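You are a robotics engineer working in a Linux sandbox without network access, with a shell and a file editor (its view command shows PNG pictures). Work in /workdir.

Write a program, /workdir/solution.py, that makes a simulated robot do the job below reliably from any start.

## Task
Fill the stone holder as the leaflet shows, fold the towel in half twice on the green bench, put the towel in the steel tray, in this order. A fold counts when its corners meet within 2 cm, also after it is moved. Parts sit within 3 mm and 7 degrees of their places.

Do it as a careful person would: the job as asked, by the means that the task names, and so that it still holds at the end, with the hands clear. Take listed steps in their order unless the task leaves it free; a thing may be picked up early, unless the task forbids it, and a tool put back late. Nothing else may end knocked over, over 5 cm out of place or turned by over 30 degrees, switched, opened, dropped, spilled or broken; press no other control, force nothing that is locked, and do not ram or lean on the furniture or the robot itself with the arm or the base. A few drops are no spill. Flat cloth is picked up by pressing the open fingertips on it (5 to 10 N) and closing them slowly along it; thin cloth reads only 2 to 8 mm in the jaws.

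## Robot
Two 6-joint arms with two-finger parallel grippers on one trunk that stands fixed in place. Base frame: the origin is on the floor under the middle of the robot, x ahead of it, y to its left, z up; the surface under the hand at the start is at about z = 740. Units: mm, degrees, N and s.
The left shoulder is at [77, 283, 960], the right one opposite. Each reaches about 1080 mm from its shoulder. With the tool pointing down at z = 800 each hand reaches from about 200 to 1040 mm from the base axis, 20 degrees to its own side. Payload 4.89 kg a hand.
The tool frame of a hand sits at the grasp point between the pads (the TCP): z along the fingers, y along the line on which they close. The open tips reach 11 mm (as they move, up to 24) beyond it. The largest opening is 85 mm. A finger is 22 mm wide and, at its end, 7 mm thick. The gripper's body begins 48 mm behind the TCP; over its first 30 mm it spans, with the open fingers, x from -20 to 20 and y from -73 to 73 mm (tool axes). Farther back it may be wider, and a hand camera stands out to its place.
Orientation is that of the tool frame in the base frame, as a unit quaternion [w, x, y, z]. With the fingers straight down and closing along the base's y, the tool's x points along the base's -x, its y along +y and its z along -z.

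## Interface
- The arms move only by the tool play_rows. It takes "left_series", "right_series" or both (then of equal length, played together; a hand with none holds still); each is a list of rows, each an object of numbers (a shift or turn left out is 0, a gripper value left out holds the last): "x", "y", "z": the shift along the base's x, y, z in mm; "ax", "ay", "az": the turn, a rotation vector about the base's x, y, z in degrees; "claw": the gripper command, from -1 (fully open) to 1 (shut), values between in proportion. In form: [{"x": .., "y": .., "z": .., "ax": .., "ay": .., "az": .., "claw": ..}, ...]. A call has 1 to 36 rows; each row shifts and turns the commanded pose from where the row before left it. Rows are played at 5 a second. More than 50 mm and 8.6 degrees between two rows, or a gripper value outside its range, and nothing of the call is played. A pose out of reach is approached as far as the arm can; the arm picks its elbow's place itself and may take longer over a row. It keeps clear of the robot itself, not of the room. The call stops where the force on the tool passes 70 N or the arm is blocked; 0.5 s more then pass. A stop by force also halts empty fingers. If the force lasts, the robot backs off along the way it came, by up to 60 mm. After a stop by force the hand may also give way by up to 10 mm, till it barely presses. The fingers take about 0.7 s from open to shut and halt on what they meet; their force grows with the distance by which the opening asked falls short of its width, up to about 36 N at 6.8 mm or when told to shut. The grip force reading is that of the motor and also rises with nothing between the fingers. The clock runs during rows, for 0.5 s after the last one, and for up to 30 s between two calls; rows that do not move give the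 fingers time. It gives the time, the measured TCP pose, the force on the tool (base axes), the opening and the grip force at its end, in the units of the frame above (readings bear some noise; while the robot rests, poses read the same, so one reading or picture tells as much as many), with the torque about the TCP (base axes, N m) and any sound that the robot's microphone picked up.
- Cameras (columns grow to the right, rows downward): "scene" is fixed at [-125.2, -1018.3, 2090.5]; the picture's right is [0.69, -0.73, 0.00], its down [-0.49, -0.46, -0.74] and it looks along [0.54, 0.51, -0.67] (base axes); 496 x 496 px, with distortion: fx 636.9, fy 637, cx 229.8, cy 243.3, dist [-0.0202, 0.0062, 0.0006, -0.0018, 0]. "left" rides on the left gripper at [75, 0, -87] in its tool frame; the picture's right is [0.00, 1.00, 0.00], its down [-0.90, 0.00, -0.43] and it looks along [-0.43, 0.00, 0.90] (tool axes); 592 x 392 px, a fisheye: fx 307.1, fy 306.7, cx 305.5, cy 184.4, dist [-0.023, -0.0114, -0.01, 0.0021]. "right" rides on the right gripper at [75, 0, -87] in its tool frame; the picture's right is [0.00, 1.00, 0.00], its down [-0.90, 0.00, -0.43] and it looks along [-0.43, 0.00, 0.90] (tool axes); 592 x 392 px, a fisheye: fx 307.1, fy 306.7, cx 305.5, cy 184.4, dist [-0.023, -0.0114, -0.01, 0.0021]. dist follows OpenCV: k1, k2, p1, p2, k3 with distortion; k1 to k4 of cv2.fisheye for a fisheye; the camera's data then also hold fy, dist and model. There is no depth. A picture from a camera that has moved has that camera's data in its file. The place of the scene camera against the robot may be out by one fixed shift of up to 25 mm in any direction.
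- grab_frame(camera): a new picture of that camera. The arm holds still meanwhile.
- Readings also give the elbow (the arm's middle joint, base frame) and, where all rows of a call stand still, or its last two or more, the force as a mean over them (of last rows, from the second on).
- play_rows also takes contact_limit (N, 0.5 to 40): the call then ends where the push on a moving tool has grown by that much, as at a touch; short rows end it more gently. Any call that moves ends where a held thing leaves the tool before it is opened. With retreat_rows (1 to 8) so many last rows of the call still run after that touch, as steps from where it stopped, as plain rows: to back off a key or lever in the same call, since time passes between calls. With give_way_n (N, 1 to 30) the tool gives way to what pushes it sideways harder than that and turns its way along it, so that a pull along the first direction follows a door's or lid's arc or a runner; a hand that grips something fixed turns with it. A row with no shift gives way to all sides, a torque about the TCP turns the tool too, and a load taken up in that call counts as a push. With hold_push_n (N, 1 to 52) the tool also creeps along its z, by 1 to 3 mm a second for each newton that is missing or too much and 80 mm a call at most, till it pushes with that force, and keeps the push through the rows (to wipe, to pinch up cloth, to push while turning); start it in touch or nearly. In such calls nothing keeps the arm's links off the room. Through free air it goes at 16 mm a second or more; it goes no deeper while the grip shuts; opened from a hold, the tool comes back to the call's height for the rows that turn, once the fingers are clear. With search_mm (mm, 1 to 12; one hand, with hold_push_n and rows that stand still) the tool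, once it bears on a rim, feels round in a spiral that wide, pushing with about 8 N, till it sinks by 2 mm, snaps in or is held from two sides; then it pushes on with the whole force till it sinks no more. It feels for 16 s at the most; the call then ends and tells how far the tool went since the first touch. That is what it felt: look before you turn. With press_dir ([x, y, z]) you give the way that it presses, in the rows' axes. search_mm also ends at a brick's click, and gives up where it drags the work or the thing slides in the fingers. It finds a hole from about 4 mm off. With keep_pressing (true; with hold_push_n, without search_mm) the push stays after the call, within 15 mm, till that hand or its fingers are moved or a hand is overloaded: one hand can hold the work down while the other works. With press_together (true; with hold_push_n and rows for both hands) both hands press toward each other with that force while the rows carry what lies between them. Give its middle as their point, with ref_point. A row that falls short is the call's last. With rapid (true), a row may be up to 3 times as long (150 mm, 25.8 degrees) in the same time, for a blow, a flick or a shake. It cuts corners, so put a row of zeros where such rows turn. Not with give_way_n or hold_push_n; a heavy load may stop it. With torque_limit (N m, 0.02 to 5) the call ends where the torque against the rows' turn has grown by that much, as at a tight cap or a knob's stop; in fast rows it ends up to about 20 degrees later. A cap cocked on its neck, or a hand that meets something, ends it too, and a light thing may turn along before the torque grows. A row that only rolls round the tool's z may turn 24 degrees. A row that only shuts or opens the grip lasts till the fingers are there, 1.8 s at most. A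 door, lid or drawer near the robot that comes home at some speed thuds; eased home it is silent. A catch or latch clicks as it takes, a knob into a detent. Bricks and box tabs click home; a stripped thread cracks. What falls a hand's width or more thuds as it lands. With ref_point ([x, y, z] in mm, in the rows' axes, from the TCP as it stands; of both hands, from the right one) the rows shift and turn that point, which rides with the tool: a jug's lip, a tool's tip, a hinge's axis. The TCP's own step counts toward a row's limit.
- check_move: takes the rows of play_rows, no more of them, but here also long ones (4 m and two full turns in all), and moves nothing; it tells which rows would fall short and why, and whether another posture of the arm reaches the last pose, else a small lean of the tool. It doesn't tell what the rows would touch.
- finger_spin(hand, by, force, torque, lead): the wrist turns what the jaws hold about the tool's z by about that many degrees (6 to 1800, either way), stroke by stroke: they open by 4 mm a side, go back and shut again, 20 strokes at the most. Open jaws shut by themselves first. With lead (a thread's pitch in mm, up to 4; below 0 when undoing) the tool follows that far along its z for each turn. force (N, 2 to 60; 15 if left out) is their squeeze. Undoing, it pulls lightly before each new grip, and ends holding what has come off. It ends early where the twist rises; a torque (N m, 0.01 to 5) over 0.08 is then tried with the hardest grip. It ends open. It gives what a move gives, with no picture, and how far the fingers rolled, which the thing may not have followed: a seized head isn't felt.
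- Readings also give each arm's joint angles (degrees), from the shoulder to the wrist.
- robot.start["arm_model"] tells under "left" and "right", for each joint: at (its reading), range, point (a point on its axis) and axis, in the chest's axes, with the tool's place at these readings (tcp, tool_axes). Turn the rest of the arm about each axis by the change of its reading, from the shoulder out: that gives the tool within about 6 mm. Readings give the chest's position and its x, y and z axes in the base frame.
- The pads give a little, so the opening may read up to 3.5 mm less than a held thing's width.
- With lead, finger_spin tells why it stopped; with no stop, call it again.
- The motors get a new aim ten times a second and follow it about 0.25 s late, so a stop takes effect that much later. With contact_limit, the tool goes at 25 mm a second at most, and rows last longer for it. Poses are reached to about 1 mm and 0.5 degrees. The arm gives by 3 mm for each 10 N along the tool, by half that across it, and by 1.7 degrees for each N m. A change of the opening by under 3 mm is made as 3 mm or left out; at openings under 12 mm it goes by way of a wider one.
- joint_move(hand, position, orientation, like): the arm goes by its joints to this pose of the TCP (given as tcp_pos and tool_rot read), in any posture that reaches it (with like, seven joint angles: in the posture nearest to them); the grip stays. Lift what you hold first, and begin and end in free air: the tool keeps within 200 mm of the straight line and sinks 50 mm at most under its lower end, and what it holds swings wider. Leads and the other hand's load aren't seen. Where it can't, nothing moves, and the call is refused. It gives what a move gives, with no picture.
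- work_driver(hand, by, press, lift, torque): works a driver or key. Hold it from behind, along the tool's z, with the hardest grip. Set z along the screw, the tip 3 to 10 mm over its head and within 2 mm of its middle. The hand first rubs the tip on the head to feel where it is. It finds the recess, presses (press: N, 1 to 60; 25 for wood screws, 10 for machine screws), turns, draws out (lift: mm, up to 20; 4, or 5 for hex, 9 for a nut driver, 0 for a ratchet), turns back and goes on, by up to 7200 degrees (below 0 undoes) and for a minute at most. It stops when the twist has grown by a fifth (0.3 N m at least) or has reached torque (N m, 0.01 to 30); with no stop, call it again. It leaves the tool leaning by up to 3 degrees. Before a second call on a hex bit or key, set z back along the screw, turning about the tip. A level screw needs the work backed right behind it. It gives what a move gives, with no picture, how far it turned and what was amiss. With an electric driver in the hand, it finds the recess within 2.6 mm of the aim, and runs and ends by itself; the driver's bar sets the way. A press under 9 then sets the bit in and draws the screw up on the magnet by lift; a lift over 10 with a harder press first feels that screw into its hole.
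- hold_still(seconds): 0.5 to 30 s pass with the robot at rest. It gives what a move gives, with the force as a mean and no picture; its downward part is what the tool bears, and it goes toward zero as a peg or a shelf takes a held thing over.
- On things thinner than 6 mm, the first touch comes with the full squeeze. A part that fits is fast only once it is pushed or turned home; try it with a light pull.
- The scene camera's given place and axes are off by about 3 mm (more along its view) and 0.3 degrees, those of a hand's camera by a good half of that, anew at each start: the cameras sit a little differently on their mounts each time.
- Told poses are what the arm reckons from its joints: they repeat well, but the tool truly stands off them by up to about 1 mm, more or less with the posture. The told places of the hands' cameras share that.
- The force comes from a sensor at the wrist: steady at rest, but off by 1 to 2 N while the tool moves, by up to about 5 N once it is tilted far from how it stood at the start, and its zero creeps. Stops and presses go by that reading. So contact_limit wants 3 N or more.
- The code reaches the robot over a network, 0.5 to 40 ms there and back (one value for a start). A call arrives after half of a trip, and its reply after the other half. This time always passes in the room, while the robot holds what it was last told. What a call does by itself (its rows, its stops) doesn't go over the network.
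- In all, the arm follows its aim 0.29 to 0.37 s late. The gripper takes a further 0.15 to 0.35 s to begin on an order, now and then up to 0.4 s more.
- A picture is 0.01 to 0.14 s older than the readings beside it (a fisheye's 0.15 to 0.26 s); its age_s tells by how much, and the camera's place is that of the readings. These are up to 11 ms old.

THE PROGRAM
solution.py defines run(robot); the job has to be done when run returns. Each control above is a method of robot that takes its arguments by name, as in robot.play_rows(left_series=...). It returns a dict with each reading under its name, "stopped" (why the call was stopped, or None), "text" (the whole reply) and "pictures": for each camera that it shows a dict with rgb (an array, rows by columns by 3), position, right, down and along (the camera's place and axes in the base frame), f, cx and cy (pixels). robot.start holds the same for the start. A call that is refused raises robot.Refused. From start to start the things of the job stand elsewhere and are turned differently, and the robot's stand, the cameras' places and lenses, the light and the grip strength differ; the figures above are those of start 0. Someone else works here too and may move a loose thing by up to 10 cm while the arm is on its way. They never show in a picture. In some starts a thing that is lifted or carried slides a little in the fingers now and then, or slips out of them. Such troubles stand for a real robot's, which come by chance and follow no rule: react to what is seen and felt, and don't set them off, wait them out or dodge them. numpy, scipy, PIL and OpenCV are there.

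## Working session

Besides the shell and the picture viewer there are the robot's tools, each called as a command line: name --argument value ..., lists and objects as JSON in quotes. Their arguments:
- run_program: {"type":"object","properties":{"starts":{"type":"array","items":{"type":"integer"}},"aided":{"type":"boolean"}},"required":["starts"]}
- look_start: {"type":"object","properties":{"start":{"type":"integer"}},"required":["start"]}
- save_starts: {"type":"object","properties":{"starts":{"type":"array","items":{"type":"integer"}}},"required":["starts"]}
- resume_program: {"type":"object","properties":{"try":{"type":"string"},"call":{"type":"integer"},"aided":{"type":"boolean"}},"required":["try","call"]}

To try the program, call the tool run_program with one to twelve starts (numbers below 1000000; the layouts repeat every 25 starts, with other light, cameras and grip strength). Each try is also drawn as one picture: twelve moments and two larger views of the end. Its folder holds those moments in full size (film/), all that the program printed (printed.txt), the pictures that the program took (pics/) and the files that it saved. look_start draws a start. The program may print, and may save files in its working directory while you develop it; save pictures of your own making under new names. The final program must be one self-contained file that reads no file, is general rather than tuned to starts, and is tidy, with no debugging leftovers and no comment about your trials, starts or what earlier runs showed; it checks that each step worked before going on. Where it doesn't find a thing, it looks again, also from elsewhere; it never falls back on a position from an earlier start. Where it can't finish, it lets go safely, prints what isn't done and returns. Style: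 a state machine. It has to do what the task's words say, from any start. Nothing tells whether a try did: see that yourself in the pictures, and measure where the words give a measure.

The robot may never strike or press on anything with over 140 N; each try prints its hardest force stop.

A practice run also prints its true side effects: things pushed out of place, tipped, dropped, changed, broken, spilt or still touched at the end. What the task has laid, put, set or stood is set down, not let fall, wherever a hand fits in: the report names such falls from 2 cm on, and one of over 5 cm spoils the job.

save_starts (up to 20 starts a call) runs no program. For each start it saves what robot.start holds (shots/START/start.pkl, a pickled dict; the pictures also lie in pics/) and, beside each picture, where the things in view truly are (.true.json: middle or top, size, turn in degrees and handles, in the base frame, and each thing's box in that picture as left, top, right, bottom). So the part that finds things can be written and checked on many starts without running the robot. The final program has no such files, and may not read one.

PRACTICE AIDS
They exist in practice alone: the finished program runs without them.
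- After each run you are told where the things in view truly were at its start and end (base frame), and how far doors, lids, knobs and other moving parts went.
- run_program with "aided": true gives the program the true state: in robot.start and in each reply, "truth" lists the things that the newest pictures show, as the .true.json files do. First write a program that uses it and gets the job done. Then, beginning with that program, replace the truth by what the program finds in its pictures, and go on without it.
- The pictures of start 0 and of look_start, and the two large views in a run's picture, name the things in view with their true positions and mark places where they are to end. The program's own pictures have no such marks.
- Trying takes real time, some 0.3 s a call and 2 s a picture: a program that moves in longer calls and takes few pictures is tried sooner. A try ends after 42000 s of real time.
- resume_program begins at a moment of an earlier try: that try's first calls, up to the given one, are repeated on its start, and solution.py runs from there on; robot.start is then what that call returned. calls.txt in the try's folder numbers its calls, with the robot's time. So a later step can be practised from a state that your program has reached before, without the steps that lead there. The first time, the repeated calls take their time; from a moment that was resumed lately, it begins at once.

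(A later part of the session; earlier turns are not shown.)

```bash
cd /workdir && cat src/e3_towel.py src/e1_job.py src/z_run.py
```

```text
    # ------------------------------------------------------------ the towel

    def see_towel(self):
        """Measure how the towel lies, and choose what it needs next."""
        self.resume = self.see_towel
        views = self.towel_views(self.misses)
        for folds in (self.folds, self.folds - 1):
            shape = self.corners if folds == self.folds else None
            corners = find_towel(views, self.scene.towel, folds, shape) if folds >= 0 else None
            if corners is not None:
                break
        else:
            self.misses += 1
            raise Trouble("the towel does not lie as it should")
        self.misses, self.folds, self.corners, self.views = 0, folds, corners, views
        self.scene.towel = patch_place(corners)[0]
        log("towel", folds, corners, patch_place(corners), true_towel(self))  #DBG
        if folds == 0:
            return self.first_fold
        if folds == 1:
            self.scene.front = front_edge(views, self.scene.front, self.scene.towel[1])
            overhang = self.scene.front - corners[2:, 0]
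            log("overhang", self.scene.front, overhang)  #DBG
            square = abs(wrap(self.scene.towel[2] - 90)) < 4 and np.abs(overhang - OVERHANG).max() < 5
            return self.second_fold if square else self.turn_strip
        return self.line_up

    def towel_views(self, attempt):
        """Pictures from nearly straight above the towel's four quarters; from higher up if it was missed."""
        corners = patch_corners(self.scene.towel, TOWEL_SIZES[self.folds])
        (near, right), (far, left) = corners.min(0) + 40, corners.max(0) - 40
        near, far = np.clip([near * (self.folds == 2), far - 50], self.scene.front + 20, self.scene.front + 250)
        spread = 50 * min(attempt, 2)
        spots = (near, left + spread), (near, right - spread), (far, right - spread), (far, left + spread)
        return [self.look_from("left", (x + 75 - spread, y, 945 + spread)) for x, y in spots]

    def has_cloth(self, *hands):
        return all(0.9 < self.arms.opening(hand) < 12 for hand in hands)

    def press(self, spots, opening, force):
        """Set the open fingertips down on the cloth. spots: for each hand, the place of the tips and its axes."""
        def above(height):
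            return {hand: [(tips + height * UP - tip_reach(opening) * axes[:, 2], axes)]
                    for hand, (tips, axes) in spots.items()}

        for hand, (pose,) in above(110).items():
            self.arms.fly(hand, pose, self.scene.cruise(), opening)
        self.arms.follow(above(50))
        self.arms.follow(above(9), step=25)
        self.on_cloth = list(spots)
        self.arms.play({hand: [Arms.row()] * 6 for hand in spots}, hold_push_n=force, press_dir=[0, 0, -1])

    def pinch(self, spots, force):
        """Gather a pleat of cloth between the fingertips."""
        self.press(spots, 36, force)
        self.arms.jaws(spots, 28, 21, 13, 0, hold_push_n=force, press_dir=[0, 0, -1])
        if not self.has_cloth(*spots):
            raise Trouble("the fingers did not catch the towel")

    def lead_cloth(self, ways, step=20):
        """Lead the hands that hold the towel through their poses, as long as they do hold it."""
        for _ in range(4):
            first, way = next(iter(ways.items()))
            points = np.array([self.arms.aim[first][0]] + [pose[0] for pose in way])
            stopped = self.arms.follow(ways, step=step, swing=6)
            if not self.has_cloth(*ways):
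                break
            if not stopped:
                return
            off = np.linalg.norm(points - self.arms.aim[first][0], axis=1)
            leg = (off[:-1] + off[1:] - np.linalg.norm(np.diff(points, axis=0), axis=1)).argmin()
            ways = {hand: poses[leg:] for hand, poses in ways.items()}
        raise Trouble("the towel slipped or was caught")

    def leave_cloth(self, opening=None, ways=None):
        """Open the jaws and leave the towel, straight up unless the ways are given."""
        hands, self.on_cloth = self.on_cloth, []
        if opening:
            self.arms.jaws(hands, opening, opening)
        self.arms.follow(ways or {hand: [self.arms.shifted(hand, 70 * UP)] for hand in hands}, step=20)

    def first_fold(self):
        """Lift the towel by its middle line so that it hangs doubled, and lay it down toward the robot."""
        scene, corners = self.scene, self.corners
        right, left = side_middle(self.views, *corners[:2]), side_middle(self.views, *corners[2:])
        middle, yaw, half = (left + right) / 2, bearing(left - right) - 90, np.linalg.norm(left - right) / 2 - 20
        log("middle", right, left, half)  #DBG

        def hands(xy, height, yaw=0.0, tilt=0.0, apart=TOWEL_SIZES[1][1] / 2 - 20):
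            return {hand: (at_height(xy, BENCH + 1 + height) + side * apart * heading(yaw + 90),
                           lean(yaw + 180, tilt) @ down(yaw + 90 * side)) for hand, side in SIDE.items()}

        def ways(*stations):
            return {hand: [within_reach(hand, *station[hand]) for station in stations] for hand in SIDE}

        self.pinch({hand: upright_enough(hand, *spot) for hand, spot in hands(middle, 0, yaw, apart=half).items()}, 6)
        end, top = np.array([scene.front + 80, np.mean(scene.sides)]), TOWEL_SIZES[1][0] + 3
        start = end + [1.2 * (top - 10), 0]
        self.folds, self.corners, scene.towel = 1, None, np.r_[end + [TOWEL_SIZES[1][0] / 2 - 18, 0], 0]
        self.lead_cloth(ways(hands(middle, 100, yaw, apart=half), hands(0.7 * middle + 0.3 * start, top + 10, yaw / 2, 9),
                             hands(start, top + 10, tilt=18)), step=25)
        self.lead_cloth(ways(*[hands(start + share * (end - start), top + share * (10 - top), tilt=18 + 2 * share)
                               for share in np.linspace(0, 1, 4)]))
        self.leave_cloth(30, ways(hands(end - [22, 0], 40, tilt=20), hands(end - [22, 0], 130, tilt=10)))
        return self.see_towel

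    def shove(self, goal):
        """Slide and turn the folded towel to a place with two fingertips on its middle."""
        place = self.scene.towel
        swing = (goal[2] - place[2]) * 1.09         # the cloth lags behind the fingers by this much
        cameras = place[2] + np.arange(-720, 721, 180 if self.folds == 1 else 90)
        camera = cameras[np.abs(cameras + swing / 2 - 166).argmin()]
        self.park("right")
        self.press({"left": (at_height(place, BENCH + 5 + 4 * self.folds), down(camera))}, 70, 5)
        shift = at_height(goal - place, 0)
        count = math.ceil(min(36, max(abs(swing) / 5.5, np.linalg.norm(shift) / 10, 4)))
        self.scene.towel = goal
        self.arms.play({"left": [Arms.row(shift / count, swing / count * UP)] * count},
                       hold_push_n=5, press_dir=[0, 0, -1])
        self.leave_cloth()
        return self.see_towel

    def turn_strip(self):
        """Turn the doubled towel so that one end stands out over the bench's edge, its spine on the right."""
        length = patch_place(self.corners)[1][1]
        return self.shove(np.array([self.scene.front - OVERHANG + length / 2, np.mean(self.scene.sides) - 30, 90]))

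    def second_fold(self):
        """Take the overhanging end by its faces, draw it back and fold it over onto the far end."""
        arms, scene = self.arms, self.scene
        far, near, half = self.corners[:2], self.corners[[3, 2]], patch_place(self.corners)[1][1] / 2
        yaw = bearing((far - near).sum(0))
        bites = (scene.front + 0.5 - near[:, :1]) * heading(yaw)[:2]
        grips, flap = near + bites, half - bites[:, 0].mean()

        def ways(line, *stations):
            """Stations (ahead, height, tilt) are given from a line across the towel, right to left."""
            inward, found = heading(bearing(line[1] - line[0])), {}
            for (hand, side), end in zip((("right", -1), ("left", 1)), line):
                turns = [lean(yaw + 180, tilt) @ down(yaw + 90 * side, 20) for _, _, tilt in stations]
                found[hand] = [(at_height(end, BENCH + height) + ahead * heading(yaw) - side * 23 * inward
                                - tip_reach(0) * axes[:, 2], axes) for (ahead, height, _), axes in zip(stations, turns)]
            return found

        for hand in ("left", "right"):
            arms.fly(hand, ways(grips, (-65, 90, 32))[hand][0], scene.cruise(), opening=50)
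        arms.follow(ways(grips, (-55, 4, 45)))
        arms.follow(ways(grips, (-1, 4, 45), (0, 7, 45)), step=20)
        self.on_cloth = list(SIDE)
        arms.jaws(SIDE, 38, 26, 14, 0, 0)
        if not self.has_cloth(*SIDE):
            self.leave_cloth(44, ways(grips, (-55, 7, 45), (-65, 90, 32)))
            raise Trouble("the fingers did not catch the towel's end")
        self.lead_cloth(ways(grips, (-15, 22, 45), (-95, 35, 45)))
        far = far - 96 * heading(yaw)[:2]
        self.folds, self.corners, scene.towel = 2, None, np.r_[far.mean(0) - half / 2 * heading(yaw)[:2], yaw + 90]
        self.lead_cloth(ways(far - bites, (-1.55 * flap, 80, 27), (-flap, flap - 10, 7), (-0.5 * flap, 90, -7)))
        far = far_end([arms.look(hand) for hand in SIDE], far, yaw)
        log("far", far, true_towel(self))  #DBG
        home = far - bites + 3 * heading(yaw + 90)[:2] - 3 * heading(yaw)[:2]
        self.lead_cloth(ways(home, (-20, 41, -12), (0, 16, -12)))
        self.leave_cloth(20, ways(home, (25, 36, -6), (25, 60, 0), (-20, 120, 10)))
        return self.see_towel

    def line_up(self):
        """Turn the folded towel's closed corner toward the tray, from where it can be drawn in."""
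        self.course, goal = self.scene.run_up()
        place = self.scene.towel
        goal[2] = place[2] + wrap(goal[2] - place[2] + 20) - 20
        if abs(goal[2] - place[2]) < 10 and np.linalg.norm((goal - place)[:2]) < 25:
            return self.draw_in
        return self.shove(goal)

    def draw_in(self):
        """Pinch the closed corner and draw the towel, low, over the tray's rim."""
        yaw, course, tray = self.scene.towel[2], self.course, at_height(self.scene.tray, 0)
        spot = at_height(self.corners[3], BENCH + 5) + 12 * heading(yaw - 90) + 10 * heading(yaw)
        self.pinch({"left": (spot, down(yaw - 90))}, 7)

        def way(*stations):
            return {"left": [within_reach("left", at_height(xy, BENCH + 1 + height), lean(course + 180, tilt) @ down(course + 132))
                             for xy, height, tilt in stations]}

        ahead, end = heading(yaw + CLOSED_CORNER), tray + 98 * heading(course)
        self.resume = self.check_tray
        self.lead_cloth(way((spot + 20 * ahead, 45, 0), (spot + 70 * ahead, 60, 0), (tray, 60, 7),
                            (end - 40 * heading(course), 48, 15), (end, 18, 15)), step=15)
        self.leave_cloth(26)
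        return self.check_tray

    def check_tray(self):
        views = [self.look_from("left", at_height(self.scene.tray, 945) + (-30, y, 0)) for y in (-70, 70)]
        log("end", true_towel(self))  #DBG
        self.park(*SIDE)
        return None
# ---------------------------------------------------------------- the job

OTHER = {"left": "right", "right": "left"}
PARKED = {hand: (np.array([540.0, 560.0 * side, 1030.0]), down(180)) for hand, side in SIDE.items()}
OVERVIEW = {"right": ((640, -180), (640, -440), (830, -440), (830, -180)),
            "left": ((800, 80), (640, 80), (640, 300), (830, 300), (830, 520), (640, 520))}
HOLDER_VIEWS = {                                # the fingertips' place from the holder, camera side, tilt
    "right": (((-14, 0, 907), 180, 15), ((-43, 30, 878), 100, 25), ((-43, 0, 846), 180, 5),
              ((-43, -30, 878), 260, 25), ((-66, 0, 840), 180, 35)),
    "left": (((-110, 190, 905), 180, 15), ((-60, 180, 878), 120, 25), ((-130, 110, 878), 150, 25)),
}
ELSEWHERE = np.array([[0, 0, 0], [-35, 40, 25], [25, -45, -30], [-50, -30, -20]], float)
PATIENCE = 8                                    # how often a state may be entered for one thing


class Job:
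    """The state machine. A state is a method that returns the next state; Trouble leads to recover.

    find_holder -> find_things -> next_part
    next_part -> (seek_part ->) plan_grasp -> approach -> grip -> carry -> insert -> check_seat -> next_part
                                ^------------ set_down <----------'
    """

    def __init__(self, robot):
        self.arms, self.scene = Arms(robot), Scene()
        self.setbacks = (Trouble, robot.Refused)
        self.visits = Counter()
        self.seated = []
        self.part = self.grasp = self.target = None
        self.holding = False
        self.drift = 0.0                        # how far to the left the pockets have proved to lie
        self.folds = self.misses = 0
        self.corners = self.course = None
        self.on_cloth = []                      # the hands that touch or hold the towel
        self.resume = self.find_holder

    def run(self):
        state = self.resume
        while state:
            self.visits[state, self.part] += 1
            if self.visits[state, self.part] > PATIENCE and state not in (self.next_part, self.see_towel) or self.misses > 2:
                state = self.give_up
            TAG[0] = f"{state.__name__} {self.part and self.part.colour}"; log("STATE", TAG[0])  #DBG
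            try:
                state = state()
            except self.setbacks as setback:
                print(f"{state.__name__}: {setback}")
                log("SETBACK", setback)  #DBG
                state = None if state == self.give_up else self.recover

    def tries(self, state):
        """How often the state was entered before, for the thing at hand."""
        return self.visits[state, self.part] - 1

    def recover(self):
        """Get the hands free and clear, then take the work up again where it can be judged anew."""
        if self.holding and self.has_hold():
            return self.put_aside
        self.let_go()
        if self.on_cloth:
            self.leave_cloth(36)
        return self.resume

    def give_up(self):
        missing = [part.name for part in PARTS if part not in self.seated]
        print("Not done:", ", ".join([f"the {name} into the holder" for name in missing]))
        if self.holding and self.has_hold():
            self.arms.move(self.grasp.hand, self.arms.shifted(self.grasp.hand, -200 * UP), contact_limit=5)
        self.let_go()
        self.park(*SIDE)

    # ------------------------------------------------------------ looking round

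    def fly(self, hand, pose, opening=None):
        """Bring a hand to a pose, over everything, with the other hand out of the way."""
        self.park(OTHER[hand])
        self.arms.fly(hand, pose, self.scene.cruise(), opening)

    def park(self, *hands):
        for hand in hands:
            if np.linalg.norm(self.arms.aim[hand][0] - PARKED[hand][0]) > 5:
                self.arms.fly(hand, PARKED[hand], self.scene.cruise())

    def look_from(self, hand, tips, camera=180, tilt=0):
        self.fly(hand, within_reach(hand, np.array(tips, float), down(camera, tilt)), opening=85)
        return self.arms.look(hand)

    def overview(self, hand, attempt):
        return [self.look_from(hand, at_height(xy, 1005) + ELSEWHERE[attempt % 4], tilt=6 * (xy[0] > 700))
                for xy in OVERVIEW[hand]]

    def find_holder(self):
        """Find the holder, and learn on its sharp rims how each hand's camera sits."""
        attempt = self.tries(self.find_holder)
        self.views = self.overview("right", attempt)
        holder = match_holder(self.views, (700, -650), (1150, 100))
        if holder is None:
            raise Trouble("the stone holder is not in sight")
        for hand, known_to in (("right", (5, 5, 2)), ("left", (0.5, 0.5, 0.1))):
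            origin = at_height(holder, 0) + ELSEWHERE[attempt % 4] * [0.4, 0.4, 0]
            close = [self.look_from(hand, origin + tips, *aim) for tips, *aim in HOLDER_VIEWS[hand]]
            measured, self.arms.mount[hand], rating = measure_holder(close, holder, known_to)
            if rating < LIKELY:
                raise Trouble(f"the {hand} camera does not show the holder's rims well enough")
            holder = measured if hand == "right" else holder
        for view in self.views:
            view.remount(self.arms.mount["right"])
        self.scene.holder = holder
        self.resume = self.find_things
        return self.find_things

    def find_things(self):
        """Find the bench's edges, the towel, the tray and the parts."""
        attempt, scene = self.tries(self.find_things), self.scene
        views = (self.overview("right", attempt) if attempt else self.views) + self.overview("left", attempt)
        scene.front, *scene.sides = find_bench(views, scene.holder[:2] - (420, 370), scene.holder[:2] + (100, 1050))
        plan = Plan((scene.front, scene.holder[1]), (scene.front + 560, scene.sides[1]))
        scene.towel = find_patch(plan, bare_bench(views, plan.xy), TOWEL_SIZES[0], range(-16, 17, 2))
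        scene.tray = find_patch(plan, bare_bench(views, plan.xy, TRAY_RIM - 6), (TRAY_SIDE,) * 2, range(0, 90, 3))
        log("things", scene.front, scene.sides, scene.towel, scene.tray)  #DBG
        if scene.towel is None or scene.tray is None:
            raise Trouble("the towel or the tray is not in sight")
        for part in PARTS:
            if not self.found_seated(part, views):
                self.note_part(part, views, scene.work_area())
        self.resume = self.next_part
        return self.next_part

    def note_part(self, part, views, plan):
        """Search the pictures for a part and enter it in the scene; tell whether it is there."""
        self.scene.poses.pop(part, None)
        pose = search_part(part, views, plan, self.scene.part_boxes())
        log("noted", part.colour, pose and (pose[0], pose[1][2], bearing(pose[1][:, 0])))  #DBG
        if pose is not None:
            self.scene.poses[part] = pose
        return pose is not None
def run(robot):
    Job(robot).run()
```

```bash
cd /workdir && cat src/c_arms.py src/e2_parts.py
```

```text
# ---------------------------------------------------------------- the arms

class Arms:
    """Moves the hands to poses (position, axes) and takes their pictures."""

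    def __init__(self, robot):
        self.robot = robot
        self.reading = robot.start
        self.aim = {hand: self.pose(hand) for hand in SIDE}
        self.mount = {hand: np.zeros(6) for hand in SIDE}
        self.rested = True

    def pose(self, hand):
        w, x, y, z = self.reading[hand + "_tool_rot"]
        return np.array(self.reading[hand + "_tcp_pos"]), Rotation.from_quat([x, y, z, w]).as_matrix()

    def opening(self, hand):
        return self.reading[hand + "_width"]

    @staticmethod
    def row(shift=(0, 0, 0), rotation=(0, 0, 0), opening=None):
        row = dict(zip(("x", "y", "z", "ax", "ay", "az"), map(float, (*shift, *rotation))))
        if opening is not None:
            row["claw"] = float(np.interp(opening, [0, 8.1, 20.7, 42.9, 64, 85], [1, .8, .5, 0, -.5, -1]))
        return row

    def play(self, rows, **options):
        """Play each hand's rows in one call; return why it was stopped, if it was."""
        series = {hand + "_series": some for hand, some in rows.items()}
        self.reading = self.robot.play_rows(**series, **options)
        self.rested = False
        stopped = self.reading["stopped"]
        short = "out of reach" in self.reading["text"]
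        for hand, some in rows.items():
            position, axes = self.aim[hand]
            for row in some:
                position = position + [row[k] for k in "xyz"]
                axes = turn([row[k] for k in ("ax", "ay", "az")]) @ axes
            astray = stopped or short or "hold_push_n" in options
            self.aim[hand] = self.pose(hand) if astray else (position, axes)
        log("play", {h: (self.pose(h)[0], self.opening(h), self.reading[h + "_contact_force"]) for h in rows}, len(some), options, (stopped or "")[:90], "SHORT" * short, self.reading["time"])  #DBG
        if short and not stopped:
            raise Trouble("a pose is out of the arm's reach")
        return stopped

    def follow(self, ways, step=45.0, swing=8.0, opening=None, **options):
        """Lead the hands together through their poses; return why they were stopped, if they were."""
        rows = {hand: [] for hand in ways}
        last = {hand: self.aim[hand] for hand in ways}
        for poses in zip(*ways.values()):
            legs = {hand: (pose[0] - last[hand][0], turn_between(last[hand][1], pose[1]))
                    for hand, pose in zip(ways, poses)}
            last = dict(zip(ways, poses))
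            count = math.ceil(max(max(np.linalg.norm(shift) / step, np.linalg.norm(rotation) / swing)
                                  for shift, rotation in legs.values()) - 1e-4)
            for hand, (shift, rotation) in legs.items():
                rows[hand] += [self.row(shift / count, rotation / count, opening) for _ in range(count)]
        for first in range(0, len(rows[hand]), 36):
            stopped = self.play({hand: some[first:first + 36] for hand, some in rows.items()}, **options)
            if stopped:
                return stopped
        return None

    def move(self, hand, *poses, **options):
        return self.follow({hand: poses}, **options)

    def fly(self, hand, pose, height=CRUISE, opening=None):
        """Up to the height, across and down."""
        start = self.aim[hand]
        rise, drop = (at_height(end[0], max(end[0][2], height)) for end in (start, pose))
        shares = np.linspace(0, 1, 4)
        across = zip(rise + shares[:, None] * (drop - rise), turning(hand, start, pose, shares))
        stopped = self.move(hand, *across, pose, opening=opening)
        if stopped:
            raise Trouble(f"the {hand} hand was stopped on its way")

    def shifted(self, hand, shift):
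        return self.aim[hand][0] + shift, self.aim[hand][1]

    def jaws(self, hands, *openings, **options):
        """Set the openings one after the other and give the fingers time."""
        rows = [self.row(opening=opening) for opening in openings] + [self.row()] * 2
        return self.play({hand: rows for hand in hands}, **options)

    def rest(self):
        if not self.rested:
            self.reading = self.robot.hold_still(seconds=0.5)
            self.rested = True

    def settle(self, hand, position, axes, within=0.3):
        """Bring the hand's reading, not just its aim, to the pose."""
        for _ in range(4):
            self.rest()
            here, held = self.pose(hand)
            shift, rotation = position - here, turn_between(held, axes)
            if np.linalg.norm(shift) < within and np.linalg.norm(rotation) < within * 0.7:
                break
            self.move(hand, (self.aim[hand][0] + shift, turn(rotation) @ self.aim[hand][1]), step=20)

    def look(self, hand):
        self.rest()
        picture = self.robot.grab_frame(camera=hand)
        self.truth = picture.get("truth")  #DBG
        note_view(hand, self.pose(hand), self.opening(hand), self.truth, self.mount[hand])  #DBG
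        return View(picture["pictures"][hand], self.pose(hand), self.opening(hand), self.mount[hand])


    # ------------------------------------------------------------ filling the holder

    def next_part(self):
        self.part = next((part for part in PARTS if part not in self.seated), None)
        if self.part is None:
            return self.check_holder
        return self.plan_grasp if self.part in self.scene.poses else self.seek_part

    def seek_part(self):
        """The part is not where it was thought to be: look near there, then everywhere."""
        if not self.find_again(self.part, self.tries(self.seek_part)):
            raise Trouble(f"the {self.part.name} is not in sight")
        self.resume = self.next_part
        return self.next_part

    def find_again(self, part, attempt):
        if part in self.scene.poses:
            place = at_height(self.scene.poses[part][0], 965) + ELSEWHERE[attempt % 4]
            hand = "left" if place[1] > self.scene.holder[1] + 340 else "right"
            views = [self.look_from(hand, place + (x, y, 0)) for x, y in ((-70, -90), (-70, 90), (30, 0))]
            if self.found_seated(part, views) or self.note_part(part, views, self.scene.work_area(place, 200)):
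                return True
        views = self.overview("right", attempt) + self.overview("left", attempt)
        return self.found_seated(part, views) or self.note_part(part, views, self.scene.work_area())

    def found_seated(self, part, views):
        """Whether the pictures show the part home in its pocket; if so, it is booked as done."""
        seat = self.scene.seat(part)
        if seat_fit(part, seat, nearest_views(views, seat[0] + 25 * UP), self.scene.part_boxes(part)) > 4:
            return False
        self.scene.poses[part] = seat
        self.seated += [part] * (part not in self.seated)
        return True

    def plan_grasp(self):
        """Take the part straight to its pocket if that can be done, else to a better place on the bench."""
        self.resume = self.seek_part
        self.grasp, self.target = self.scene.pocket_grasp(self.part, self.scene.poses[self.part]), None
        if self.grasp is None:
            self.grasp, self.target = self.scene.detour(self.part)
        log("plan", self.grasp.hand, self.grasp.opening, self.grasp.face, self.target and (self.target[0], self.target[1][2]))  #DBG
        return self.approach

    def approach(self):
        """Stop short of the part, and see that it and its neighbours still stand where they stood."""
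        part, grasp, scene = self.part, self.grasp, self.scene
        position, axes = tool_at(scene.poses[part], grasp.hold)
        self.fly(grasp.hand, (position + STAND_OFF * grasp.way_out(scene.poses[part]), axes), grasp.opening)
        self.views = [self.arms.look(grasp.hand)]
        self.confirm_part()
        for other in set(scene.poses) - {part, *self.seated}:
            if self.visits["moved", part, other] == 0 and has_gone(other, scene, self.views[0]):
                self.visits["moved", part, other] += 1
                self.find_again(other, 0)
                return self.plan_grasp
        return self.grip

    def confirm_part(self):
        """Refine the part's pose in the latest pictures."""
        before = self.scene.poses[self.part]
        spread = RESTING if np.abs(before[1][2]).max() > 0.998 else (3, 3, 3, 3, 3, 3)
        pose, rating = Sighting(self.part, self.views, self.scene.part_boxes(self.part)).fit(before, spread)
        log("confirm", rating, pose[0] - before[0], turn_between(before[1], pose[1]), true_error(self, pose))  #DBG
        if rating < LIKELY or np.linalg.norm(pose[0] - before[0]) > 12:
            raise Trouble(f"the {self.part.name} is not where it was")
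        self.scene.poses[self.part] = pose

    def grip(self):
        """Go astride the part, look once more and close the jaws."""
        arms, part, grasp, hand = self.arms, self.part, self.grasp, self.grasp.hand
        position, axes = tool_at(self.scene.poses[part], grasp.hold)
        arms.move(hand, (position + 50 * grasp.way_out(self.scene.poses[part]), axes))
        if arms.move(hand, (position, axes), contact_limit=6):
            raise Trouble(f"the fingers met something beside the {part.name}")
        self.views.append(arms.look(hand))
        self.confirm_part()
        arms.jaws([hand], 0)
        arms.rest()
        self.grasp = grasp.closed_on(self.scene.poses[part], arms.pose(hand))
        log("grip", arms.opening(hand), self.grasp.hold[0] - grasp.hold[0])  #DBG
        other_way = abs(arms.opening(hand) - part.length) < abs(arms.opening(hand) - part.width)
        if grasp.width in (part.length, part.width) and other_way != (grasp.width == part.length) and not part.round:
            self.scene.poses[part] = self.scene.poses[part][0], self.scene.poses[part][1] @ turn(90 * UP)
            self.let_go()
            return self.plan_grasp
        if not self.has_hold():
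            raise Trouble(f"the jaws did not close on the {part.name}'s sides")
        self.holding = True
        return self.carry

    def has_hold(self):
        return -3.5 < self.arms.opening(self.grasp.hand) - self.grasp.width < 2

    def carry(self):
        """Take the part low over the bench to above its pocket or its new place."""
        arms, part, hand = self.arms, self.part, self.grasp.hand
        goal = self.target or self.scene.seat(part, self.grasp, POCKET_DEPTH)
        way = self.scene.low_way(part, self.grasp, arms.aim[hand], tool_at(goal, self.grasp.hold))
        stopped = arms.move(hand, *way, step=20)
        self.scene.poses[part] = part_at(arms.pose(hand), self.grasp.hold)
        if stopped or not self.has_hold():
            raise Trouble(f"the {part.name} slipped or met something")
        self.measure_hold()
        return self.set_down if self.target else self.insert

    def measure_hold(self):
        """See whether the part has slid down between the fingers."""
        view = self.arms.look(self.grasp.hand)
        thought = part_at(view.tool, self.grasp.hold)
        pose, rating = Sighting(self.part, [view]).fit(thought, (0.3, 0.3, 8, 0.2, 0.2, 0.2))
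        slide = thought[0][2] - pose[0][2]
        log("hold", rating, slide, true_error(self, thought))  #DBG
        if rating > LIKELY and slide > 2.5:
            self.grasp = replace(self.grasp, hold=held_as((thought[0] - slide * UP, thought[1]), view.tool))

    def lower(self, pose, by, limit=5):
        """From where the part is in this pose, feel down for up to so far; return how far it went."""
        hand = self.grasp.hand
        position, axes = tool_at(pose, self.grasp.hold)
        self.arms.move(hand, (position - by * UP, axes), step=2, contact_limit=limit)
        return position[2] - self.arms.pose(hand)[0][2]

    def set_down(self):
        arms, hand = self.arms, self.grasp.hand
        if self.lower(self.target, 12) > 11 or not self.has_hold():
            raise Trouble(f"the {self.part.name} did not come to stand")
        self.scene.poses[self.part] = self.target
        self.let_go()
        return self.plan_grasp

    def put_aside(self):
        """Leave the held part on a free place of the bench, to take it anew."""
        self.measure_hold()
        self.scene.poses[self.part] = part_at(self.arms.pose(self.grasp.hand), self.grasp.hold)
        self.target = self.scene.place_aside(self.part, self.grasp)
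        return self.carry

    def let_go(self):
        """Open the jaws no wider than they came, and leave the way they came."""
        self.holding = False
        if self.grasp:
            hand = self.grasp.hand
            way = self.grasp.way_out(part_at(self.arms.aim[hand], self.grasp.hold))
            self.arms.jaws([hand], self.grasp.opening)
            self.arms.move(hand, self.arms.shifted(hand, STAND_OFF * way), step=25)
            self.grasp = None

    def insert(self):
        """Lower the part into its pocket until it stands on the pocket's floor."""
        arms, part, hand = self.arms, self.part, self.grasp.hand
        position, axes = self.scene.seat(part, self.grasp, POCKET_DEPTH)
        on_rim = position + self.drift * heading(self.scene.holder[2] + 90), axes
        if part.length > 60:
            on_rim = self.lead_in(on_rim)
        else:
            arms.settle(hand, *tool_at((on_rim[0] + 7 * UP, axes), self.grasp.hold))
        depth = self.lower(on_rim, POCKET_DEPTH + 5, limit=7)
        if depth < POCKET_DEPTH - 7 and part.length <= 60:
            arms.play({hand: [arms.row()] * 4}, hold_push_n=10, search_mm=3, press_dir=[0, 0, -1])
            depth = tool_at(on_rim, self.grasp.hold)[0][2] - arms.pose(hand)[0][2]
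            log("searched", arms.reading["text"][-200:])  #DBG
        log("insert", depth, arms.reading[hand + "_moment"])  #DBG
        if depth < POCKET_DEPTH - 7 or not self.has_hold():
            raise Trouble(f"the {part.name} did not go into its pocket")
        self.grasp = replace(self.grasp, opening=part.width + 9)
        self.scene.poses[part] = self.scene.seat(part)
        self.let_go()
        return self.check_seat

    def lead_in(self, on_rim):
        """Dip a long part's near end into the pocket, draw it to the pocket's end and level it there.

        Returns the pose on the rim over the place where it now hangs.
        """
        arms, part, hand, hold = self.arms, self.part, self.grasp.hand, self.grasp.hold
        frame = turn(self.scene.holder[2] * UP)
        heel = on_rim[0] - frame @ [part.length / 2, 0, part.height / 2]
        slope = math.degrees(math.asin(16 / part.length))

        def tool(*heel_at, pitch=slope):
            tipped = turn(-pitch * frame[:, 1])
            return tool_at((heel + frame @ heel_at + tipped @ (on_rim[0] - heel), tipped @ on_rim[1]), hold)

        arms.move(hand, tool(4, 0, 14))
        for aside in np.roll(POCKET_TRIES, -self.tries(self.insert)):
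            arms.move(hand, tool(4, aside, 6))
            arms.settle(hand, *tool(4, aside, 6))
            if not arms.move(hand, tool(4, aside, -6), step=1.5, contact_limit=3):
                break
        else:
            raise Trouble(f"the {part.name} met the pocket's rim")
        if not arms.move(hand, tool(-5, aside, -6), step=0.4, contact_limit=3):
            raise Trouble(f"the {part.name} did not find the pocket's end")
        inset = 0.8 + (arms.pose(hand)[0] - tool(0, aside, -6)[0]) @ frame[:, 0]
        self.drift += 0.6 * aside
        log("lead", inset, aside, self.drift)  #DBG
        arms.move(hand, *[tool(inset, aside, -6, pitch=pitch) for pitch in np.linspace(slope, 0, 6)], contact_limit=8)
        return on_rim[0] + frame @ [inset, aside, 0], on_rim[1]

    def check_seat(self):
        return self.next_part if self.found_seated(self.part, [self.arms.look("right")]) else self.seek_part

    def check_holder(self):
        """See all the parts in their pockets before going on."""
        attempt = self.tries(self.check_holder)
        place = at_height(self.scene.holder, 930) + ELSEWHERE[attempt % 4]
        views = [self.look_from("right", place + (-40, y, 0), tilt=8) for y in (-110, 0, 110)]
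        self.seated = []
        if all([self.found_seated(part, views) for part in PARTS]):
            return self.see_towel
        self.resume = self.next_part
        self.part = next(part for part in PARTS if part not in self.seated)
        return self.seek_part
```

```bash
cd /workdir && cat src/b1_view.py src/b2_fit.py
```

```text
# ---------------------------------------------------------------- pictures

COLOURS = {                                     # as they look in the light that gives the bench's
    "bench": (112, 145, 110), "wood": (232, 197, 139), "white": (240, 234, 222), "black": (68, 68, 67),
    "blue": (90, 122, 163), "red": (191, 84, 66), "yellow": (229, 205, 96), "brown": (135, 81, 59),
    "green": (88, 158, 94), "pink": (244, 165, 173), "orange": (205, 110, 28),
}
LIGHT_FROM_ABOVE = ((1.05, 1.05, 1.05), (.9, .9, .9), (.75, .75, .75), (.6, .6, .62), (.44, .45, .49),
                    (.32, .33, .38), (.22, .23, .27), (.14, .15, .17))
LIGHT_FROM_AROUND = ((1.3, 1.3, 1.3), (.44, .39, .36), (.27, .25, .2), (.25, .22, .13), (.21, .14, .11),
                     (.13, .12, .1))


def box_corners(low, high):
    return np.array([[x, y, z] for x in (low[0], high[0]) for y in (low[1], high[1])
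                     for z in (low[2], high[2])], float)


class View:
    """A hand camera's picture. mount: shift (mm) and turn (degrees) of the camera, in its own axes."""

    def __init__(self, picture, tool, opening, mount):
        self.rgb = np.asarray(picture["rgb"], np.float32)
        self.told_place = np.array(picture["position"], float)
        u, _, vt = np.linalg.svd(np.column_stack([picture[k] for k in ("right", "down", "along")]))
        self.told_axes = u @ vt
        self.focal = np.array([picture["f"], picture["fy"]])
        self.middle = np.array([picture["cx"], picture["cy"]])
        self.dist = list(picture["dist"])
        self.tool, self.opening = tool, opening
        self.remount(mount)
        self.free = self.not_gripper()

    def remount(self, mount):
        self.place = self.told_place + self.told_axes @ mount[:3]
        self.axes = self.told_axes @ turn(mount[3:])

    def bend(self, angle):
        return angle * np.polyval(self.dist[::-1] + [1], angle ** 2)

    def project(self, points):
        local = (np.asarray(points, float) - self.place) @ self.axes
        off_axis = np.hypot(local[..., :1], local[..., 1:2]) + 1e-9
        angle = np.minimum(np.arctan2(off_axis, local[..., 2:]), 1.45)
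        return self.middle + self.focal * self.bend(angle) * local[..., :2] / off_axis

    def sample(self, image, pixels):
        pixels = np.asarray(pixels, np.float32)
        return cv2.remap(image, pixels[..., 0], pixels[..., 1], cv2.INTER_LINEAR)

    def shows(self, point):
        return self.sample(self.free.astype(np.float32), self.project(point)[None, None])[0, 0] > 0.99

    def cover(self, corners, grow=0):
        """The pixels that a convex body with these corners covers."""
        share = np.linspace(0, 1, 9)[:, None, None, None]
        pixels = self.project(corners[:, None] * share + corners[None] * (1 - share)).reshape(-1, 2)
        mask = np.zeros(self.rgb.shape[:2], np.uint8)
        cv2.fillConvexPoly(mask, cv2.convexHull(np.round(pixels * 16).astype(np.int32)), 1, shift=4)
        return cv2.dilate(mask, np.ones((2 * grow + 1,) * 2, np.uint8)) > 0

    def not_gripper(self):
        """Where the picture shows the room: inside the lens's circle and clear of the hand."""
        rows, columns = np.indices(self.rgb.shape[:2])
        free = np.hypot(columns - self.middle[0], rows - self.middle[1]) < 0.96 * self.focal[0]
        free &= np.pad(np.ones((rows.shape[0] - 4, rows.shape[1] - 4), bool), 2)
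        gap, tip = self.opening / 2, tip_reach(self.opening)
        bodies = [box_corners((-20, -40, -75), (20, 40, -53))]
        for s in (-1, 1):
            knuckle = box_corners((-15, s * (gap + 1), tip - 56), (15, s * (gap + 23), tip - 41))
            bodies += [box_corners((-11.5, s * gap, tip - 40), (11.5, s * (gap + 8), tip)),
                       np.vstack([box_corners((-7, s * gap, tip - 40), (7, s * (gap + 13), tip - 22)), knuckle]),
                       np.vstack([knuckle, box_corners((-15, s * 10, -80), (15, s * (56 + gap / 3), -58))])]
        for corners in bodies:
            free &= ~self.cover(self.tool[0] + corners @ self.tool[1].T, grow=4)
        return free

    def bench_colour(self):
        """How the lit bench looks here; this tells the camera's exposure and colour cast."""
        pixels = self.smooth[self.free]
        red, green, blue = pixels.T
        pixels = pixels[(green > 1.1 * red) & (green < 1.6 * red) & (green > 1.1 * blue)]
        unclipped = pixels[pixels[:, 1] < 250]
        if len(unclipped) < 300:
            return np.array(COLOURS["bench"], float)
        bright = np.percentile(unclipped[:, 1], [70, 95])
        tint = np.median(unclipped[(unclipped[:, 1] >= bright[0]) & (unclipped[:, 1] <= bright[1])], 0)
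        return tint * np.percentile(pixels[:, 0], 82) / tint[0]

    @cached_property
    def smooth(self):
        return cv2.GaussianBlur(self.rgb, (0, 0), 0.9)

    @cached_property
    def entries(self):
        """Each pixel's entry in the tables of likeness."""
        return np.round(np.sqrt(self.smooth / 255) * 47).astype(np.int32) @ np.array([48 * 48, 48, 1], np.int32)

    @cached_property
    def likeness(self):
        """For each colour, how well every RGB value fits it under some light."""
        def tones(rgb):
            rgb = np.minimum(rgb, 255)
            red, green, blue = np.log(rgb + 4 + 0.12 * rgb.max(1, keepdims=True)).T
            return np.stack([red - green, blue - green, 0.12 * (red + green + blue)], -1)

        levels = (np.arange(48) / 47) ** 2 * 255
        table = np.stack(np.meshgrid(levels, levels, levels, indexing="ij"), -1).reshape(-1, 3)
        seen, blur = tones(table), 0.055 + 1.0 / (table.mean(1) + 5)
        gain, fits = self.bench_colour() / COLOURS["bench"], {}
        for name, colour in COLOURS.items():
            lights = np.array(LIGHT_FROM_ABOVE + (() if name == "bench" else LIGHT_FROM_AROUND))
            nearest = np.min([((seen - tone) ** 2).sum(1) for tone in tones(gain * colour * lights)], 0)
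            fits[name] = ((1 + nearest / blur ** 2 / 4) ** -4).astype(np.float32)
        return fits

    def evidence(self, colour):
        """From -1 to 1: how much each pixel speaks for a thing of this colour; 0 where it is hidden."""
        fits = self.likeness
        rivals = [fit * (1 if name == "bench" else 0.1 if {name, colour} == {"black", "white"} else 0.4)
                  for name, fit in fits.items() if name != colour]
        rest = np.max(rivals, 0) + 0.002
        return ((fits[colour] - rest) / (fits[colour] + rest)).astype(np.float32)[self.entries] * self.free


def drape(view, image, xy, z):
    """A one-channel image as it lies at height z on a grid of points, and where that is in sight."""
    pixels = view.project(np.dstack([xy, np.full(xy.shape[:2], z)]))
    return view.sample(image, pixels), view.sample(view.free.astype(np.float32), pixels) > 0.99


class Plan:
    """A level grid over a stretch of the bench, on which pictures are laid together."""

    CELL = 2.0

    def __init__(self, low, high):
        steps = [np.arange(a, b, self.CELL) for a, b in zip(low[:2], high[:2])]
        self.xy = np.stack(np.meshgrid(*steps, indexing="ij"), -1)

    def match(self, layer, stencil, radius, angles):
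        """Where a stencil, given in a thing's own axes, fits best: score, x, y and turn."""
        steps = np.arange(-(radius // self.CELL), radius // self.CELL + 1) * self.CELL
        x, y = np.meshgrid(steps, steps, indexing="ij")
        best = (-np.inf,)
        for angle in angles:
            c, s, _ = heading(angle)
            kernel = stencil(c * x + s * y, c * y - s * x).astype(np.float32)
            score = cv2.filter2D(layer.astype(np.float32), -1, kernel, borderType=cv2.BORDER_CONSTANT)
            cell = np.unravel_index(score.argmax(), score.shape)
            best = max(best, (float(score[cell]), *self.xy[cell], float(angle)))
        return best


def inside(u, v, length, width):
    """How far points lie inside a rectangle about the origin."""
    return np.minimum(length / 2 - np.abs(u), width / 2 - np.abs(v))


def line(start, end, spacing=5.0, margin=2.5):
    """Points along an edge, each with the edge's direction."""
    start, end = np.asarray(start, float), np.asarray(end, float)
    length = np.linalg.norm(end - start)
    way = (end - start) / length
    steps = np.linspace(margin, length - margin, max(3, round(length / spacing)))
    return np.stack([start + steps[:, None] * way, np.tile(way, (len(steps), 1))], 1)


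def rectangle(length, width, z=0.0, **options):
    corners = np.array([[-1, -1, 0], [1, -1, 0], [1, 1, 0], [-1, 1, 0]]) * [length / 2, width / 2, 0] + z * UP
    return np.vstack([line(corners[k - 1], corners[k], **options) for k in range(4)])


def circle(diameter, z=0.0, count=24):
    angles = np.arange(count) * 360 / count
    return np.array([[heading(a) * diameter / 2 + z * UP, heading(a + 90)] for a in angles])


def placed(edges, position, axes):
    return edges @ axes.T + [position, np.zeros(3)]


def snap(view, edges, reach, bright_left=False):
    """Seek each edge point's counterpart in the picture, up to reach pixels across the edge.

    Returns which points are in sight, which were found, their pixels and the edges' normals.
    """
    pixels = view.project(edges[:, 0])
    along = view.project(edges[:, 0] + edges[:, 1]) - pixels
    along /= np.linalg.norm(along, axis=1, keepdims=True) + 1e-9
    normal = along[:, ::-1] * [1, -1]
    steps = np.arange(-reach - 3, reach + 3.1, 0.5)
    across = pixels[:, None] + steps[:, None] * normal[:, None]
    profile = np.mean([view.sample(view.rgb, across + k * along[:, None]) for k in range(-2, 3)], 0)
    slope = 2 * gaussian_filter1d(profile, 1.6, axis=1, order=1)
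    strength = slope[..., 0] if bright_left else np.linalg.norm(slope, axis=2)
    level = gaussian_filter1d(profile.max(2), 4, axis=1) + 25
    peaks = (strength >= np.roll(strength, 1, 1)) & (strength > np.roll(strength, -1, 1)) & (np.abs(steps) <= reach)
    contrast = peaks * strength / level
    each = np.arange(len(edges))
    best = (np.minimum(contrast, 0.12) * (1 - 0.4 * np.abs(steps) / reach) + 0.05 * contrast).argmax(1)
    best = np.clip(best, 1, len(steps) - 2)
    before, at, after = (strength[each, best + k] for k in (-1, 0, 1))
    offset = steps[best] + 0.25 * (after - before) / np.maximum(2 * at - before - after, 1e-6)
    in_sight = (view.sample(view.free.astype(np.float32), across[:, [4, len(steps) // 2, -5]]) > 0.99).all(1)
    found = in_sight & (contrast[each, best] > 0.025)
    return in_sight, found, pixels + offset[:, None] * normal, normal


def fit_edges(views, model, guess, spread, reaches, bright_left=False):
    """Fit a model's parameters, known to about spread, to the edges in the pictures.

    model(view, parameters) gives the edges that the view shows: points and directions.
    Returns the parameters and, for each view, the misses in pixels of the points in sight.
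    """
    guess, spread = np.array(guess, float), np.array(spread, float)
    start = guess
    for reach in reaches:
        marks = [snap(view, model(view, start), reach, bright_left) for view in views]

        def misses(now, marks=marks):
            return [((view.project(model(view, now)[:, 0]) - pixels) * normal).sum(1)
                    for view, (_, _, pixels, normal) in zip(views, marks)]

        def cost(steps, scale=max(0.4, reach / 4)):
            miss = np.concatenate([m[mark[1]] for m, mark in zip(misses(guess + steps * spread), marks)])
            return np.r_[np.sign(miss) * np.sqrt(np.log1p((miss / scale) ** 2)), steps]

        start = guess + spread * least_squares(cost, (start - guess) / spread, max_nfev=12).x
    return start, [np.where(found, np.abs(miss), np.inf)[in_sight]
                   for miss, (in_sight, found, _, _) in zip(misses(start), marks)]


def agreement(misses, within=1.0):
    """The share of edge points that the pictures bear out."""
    misses = np.concatenate(misses)
    return np.sum(misses < within) / max(len(misses), 12)


# ---------------------------------------------------------------- the holder

def holder_face(u, v):
    """Which points, in the holder's axes, belong to its top face."""
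    face = inside(u, v, *HOLDER_SIZE) > 0
    for part in PARTS:
        a, b = u - part.pocket[0], v - part.pocket[1]
        depth = part.width / 2 - np.hypot(a, b) if part.round else inside(a, b, part.length, part.width)
        face &= depth < -POCKET_PLAY / 2
    return face


def holder_edges():
    """The rims of the top face, each running with the face on its left."""
    rims = [rectangle(*HOLDER_SIZE)]
    for part in PARTS:
        length, width = part.length + POCKET_PLAY, part.width + POCKET_PLAY
        rim = circle(width) if part.round else rectangle(length, width, spacing=4)
        rims.append(rim * [[1], [-1]] + [[*part.pocket, 0], [0, 0, 0]])
    return np.vstack(rims)


def relief(image):
    return cv2.GaussianBlur(image, (0, 0), 0.8) - cv2.GaussianBlur(image, (0, 0), 3)


def match_holder(views, low, high):
    """The holder's x, y and turn, by the pattern of its pockets; None if it is not there."""
    plan = Plan(low, high)
    total, count = 0.0, 0
    for view in views:
        light, seen = drape(view, np.log(view.rgb[..., 0] + 10), plan.xy, HOLDER_TOP)
        total, count = total + np.tanh(relief(light) / 0.1) * seen, count + seen

    def stencil(u, v):
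        pattern = relief(holder_face(u, v).astype(np.float32))
        return pattern / np.abs(pattern).sum()

    score, *place = plan.match(total / np.maximum(count, 1), stencil, 180, range(-12, 13, 2))
    log("holder", score, place)  #DBG
    return np.array(place) if score > 0.3 else None


def measure_holder(views, holder, known_to):
    """Refine the holder's x, y and turn together with the camera's mount; also rates the fit."""
    rims = holder_edges()

    def model(view, now):
        view.remount(now[4:10])
        edges = placed(rims, at_height(now, now[3]), turn(now[2] * UP))
        swell = now[10] * np.linalg.norm(edges[:, 0] - view.place, axis=1, keepdims=True) / view.focal[0]
        edges[:, 0] += swell * np.cross(edges[:, 1], UP)
        return edges

    guess = np.r_[holder, HOLDER_TOP, np.zeros(7)]
    spread = [*known_to, 0.1, 1.5, 1.5, 3, 0.3, 0.3, 0.3, 0.5]
    fitted, misses = fit_edges(views, model, guess, spread, (7, 5, 3, 2, 1.5), bright_left=True)
    log("measured", fitted, [round(agreement([m], .6), 2) for m in misses])  #DBG
    return fitted[:3], fitted[4:10], min(agreement([some]) for some in misses)


# ---------------------------------------------------------------- bench, towel and tray

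def seen_from_above(views, images, xy, z):
    """The images laid together on a grid, each counting most beneath its camera; 0 where nothing is seen."""
    total, count = 0.0, 0
    for view, image in zip(views, images):
        values, seen = drape(view, image, xy, z)
        weight = seen / (np.sum((xy - view.place[:2]) ** 2, axis=2) + 120 ** 2) ** 2
        total, count = total + values * weight, count + weight
    return total / (count + 1e-15)


def bare_bench(views, xy, z=BENCH):
    """From -1 to 1 on a grid of points: whether the bench's own top shows there."""
    return seen_from_above(views, [view.evidence("bench") for view in views], xy, z)


def find_bench(views, low, high):
    """The bench's front, right and left edges."""
    plan = Plan(low, high)
    bare = bare_bench(views, plan.xy)
    from_front = (bare[:, bare.mean(0) > 0].mean(1) + 0.5).cumsum()
    front = from_front.argmin()
    from_right = (bare[front:front + 100].mean(0) + 0.3).cumsum()
    right = from_right[:len(from_right) // 2].argmin()
    left = right + from_right[right:].argmax()
    return plan.xy[front, 0, 0] + 1, plan.xy[0, right, 1] + 1, plan.xy[0, left, 1] + 1


def find_patch(plan, bare, size, angles):
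    """A rectangle of this size that covers the bench: its x, y and turn, or None."""
    def stencil(u, v):
        depth = inside(u, v, *size)
        within, around = (depth > 2) & (depth < 40), (depth < -2) & (depth > -14)
        return (around / around.sum() - within / within.sum()) / 2

    score, *place = plan.match(bare, stencil, np.hypot(*size) / 2 + 16, angles)
    log("patch", size, score, place)  #DBG
    return np.array(place) if score > 0.5 else None


def patch_corners(place, size):
    """A rectangle's corners, counterclockwise from that at its own -x, -y."""
    own = np.array([[-1, -1], [1, -1], [1, 1], [-1, 1]]) * np.array(size) / 2
    return place[:2] + own @ turn(place[2] * UP)[:2, :2].T


def patch_place(corners):
    """The x, y and turn of the rectangle that these corners make, and its size."""
    along = (corners[1] + corners[2] - corners[0] - corners[3]) / 2
    across = (corners[2] + corners[3] - corners[0] - corners[1]) / 2
    place = np.r_[corners.mean(0), bearing(along + [across[1], -across[0]])]
    return place, np.linalg.norm([along, across], axis=1)


def bench_begins(views, start, end, reach, z):
    """Where the bare bench begins on the right of a line: places along the line and how far out."""
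    way = heading(bearing(end - start))[:2]
    along, out = np.arange(10, np.linalg.norm(end - start) - 9, 3), np.arange(-reach - 5, reach + 5.1, 0.5)
    bare = bare_bench(views, start + along[:, None, None] * way + out[:, None] * [way[1], -way[0]], z)
    step = cv2.filter2D(bare, -1, np.sign(np.arange(-10, 11))[None] / 20)[:, 10:-10]
    found = step.max(1) > 0.6
    return along[found], out[10:-10][step.argmax(1)][found]


def trace_side(views, start, end, reach, z):
    """The lines (point, direction) that a patch's side follows near its start and its end; None if it is not seen."""
    along, out = bench_begins(views, start, end, reach, z)
    length, way = np.linalg.norm(end - start), heading(bearing(end - start))[:2]
    if len(along) < 0.3 * length / 3:
        return None
    lines = []
    for at in (0, length):
        near = 0.03 + np.exp(-((along - at) / 90) ** 2)
        slope, offset = 0.0, np.median(out)
        for scale in (6, 3, 1.5, 1.5):
            miss = (out - offset - slope * (along - at)) / scale
            slope, offset = np.polyfit(along - at, out, 1, w=np.sqrt(near / (1 + miss ** 2)))
        right = np.array([way[1], -way[0]])
        lines.append((start + at * way + offset * right, way + slope * right))
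    return lines


def trace_patch(views, corners, z, reaches=(20, 7)):
    """The corners of a patch on the bench, from a guess. A side that is not seen goes with the opposite one."""
    for reach in reaches:
        sides = [trace_side(views, corners[k], corners[(k + 1) % 4], reach, z) for k in range(4)]
        for k in range(4):
            if sides[k] is None and sides[k - 2] is None:
                return None
            if sides[k] is None:
                across = corners[k] - corners[k - 1], corners[(k + 1) % 4] - corners[k - 2]
                sides[k] = [(point + step, way) for (point, way), step in zip(sides[k - 2][::-1], across)]
        corners = np.array([crossing(sides[k - 1][1], sides[k][0]) for k in range(4)])
    return corners


def crossing(first, second):
    return first[0] + first[1] * np.linalg.solve(np.column_stack([first[1], -second[1]]), second[0] - first[0])[0]
```

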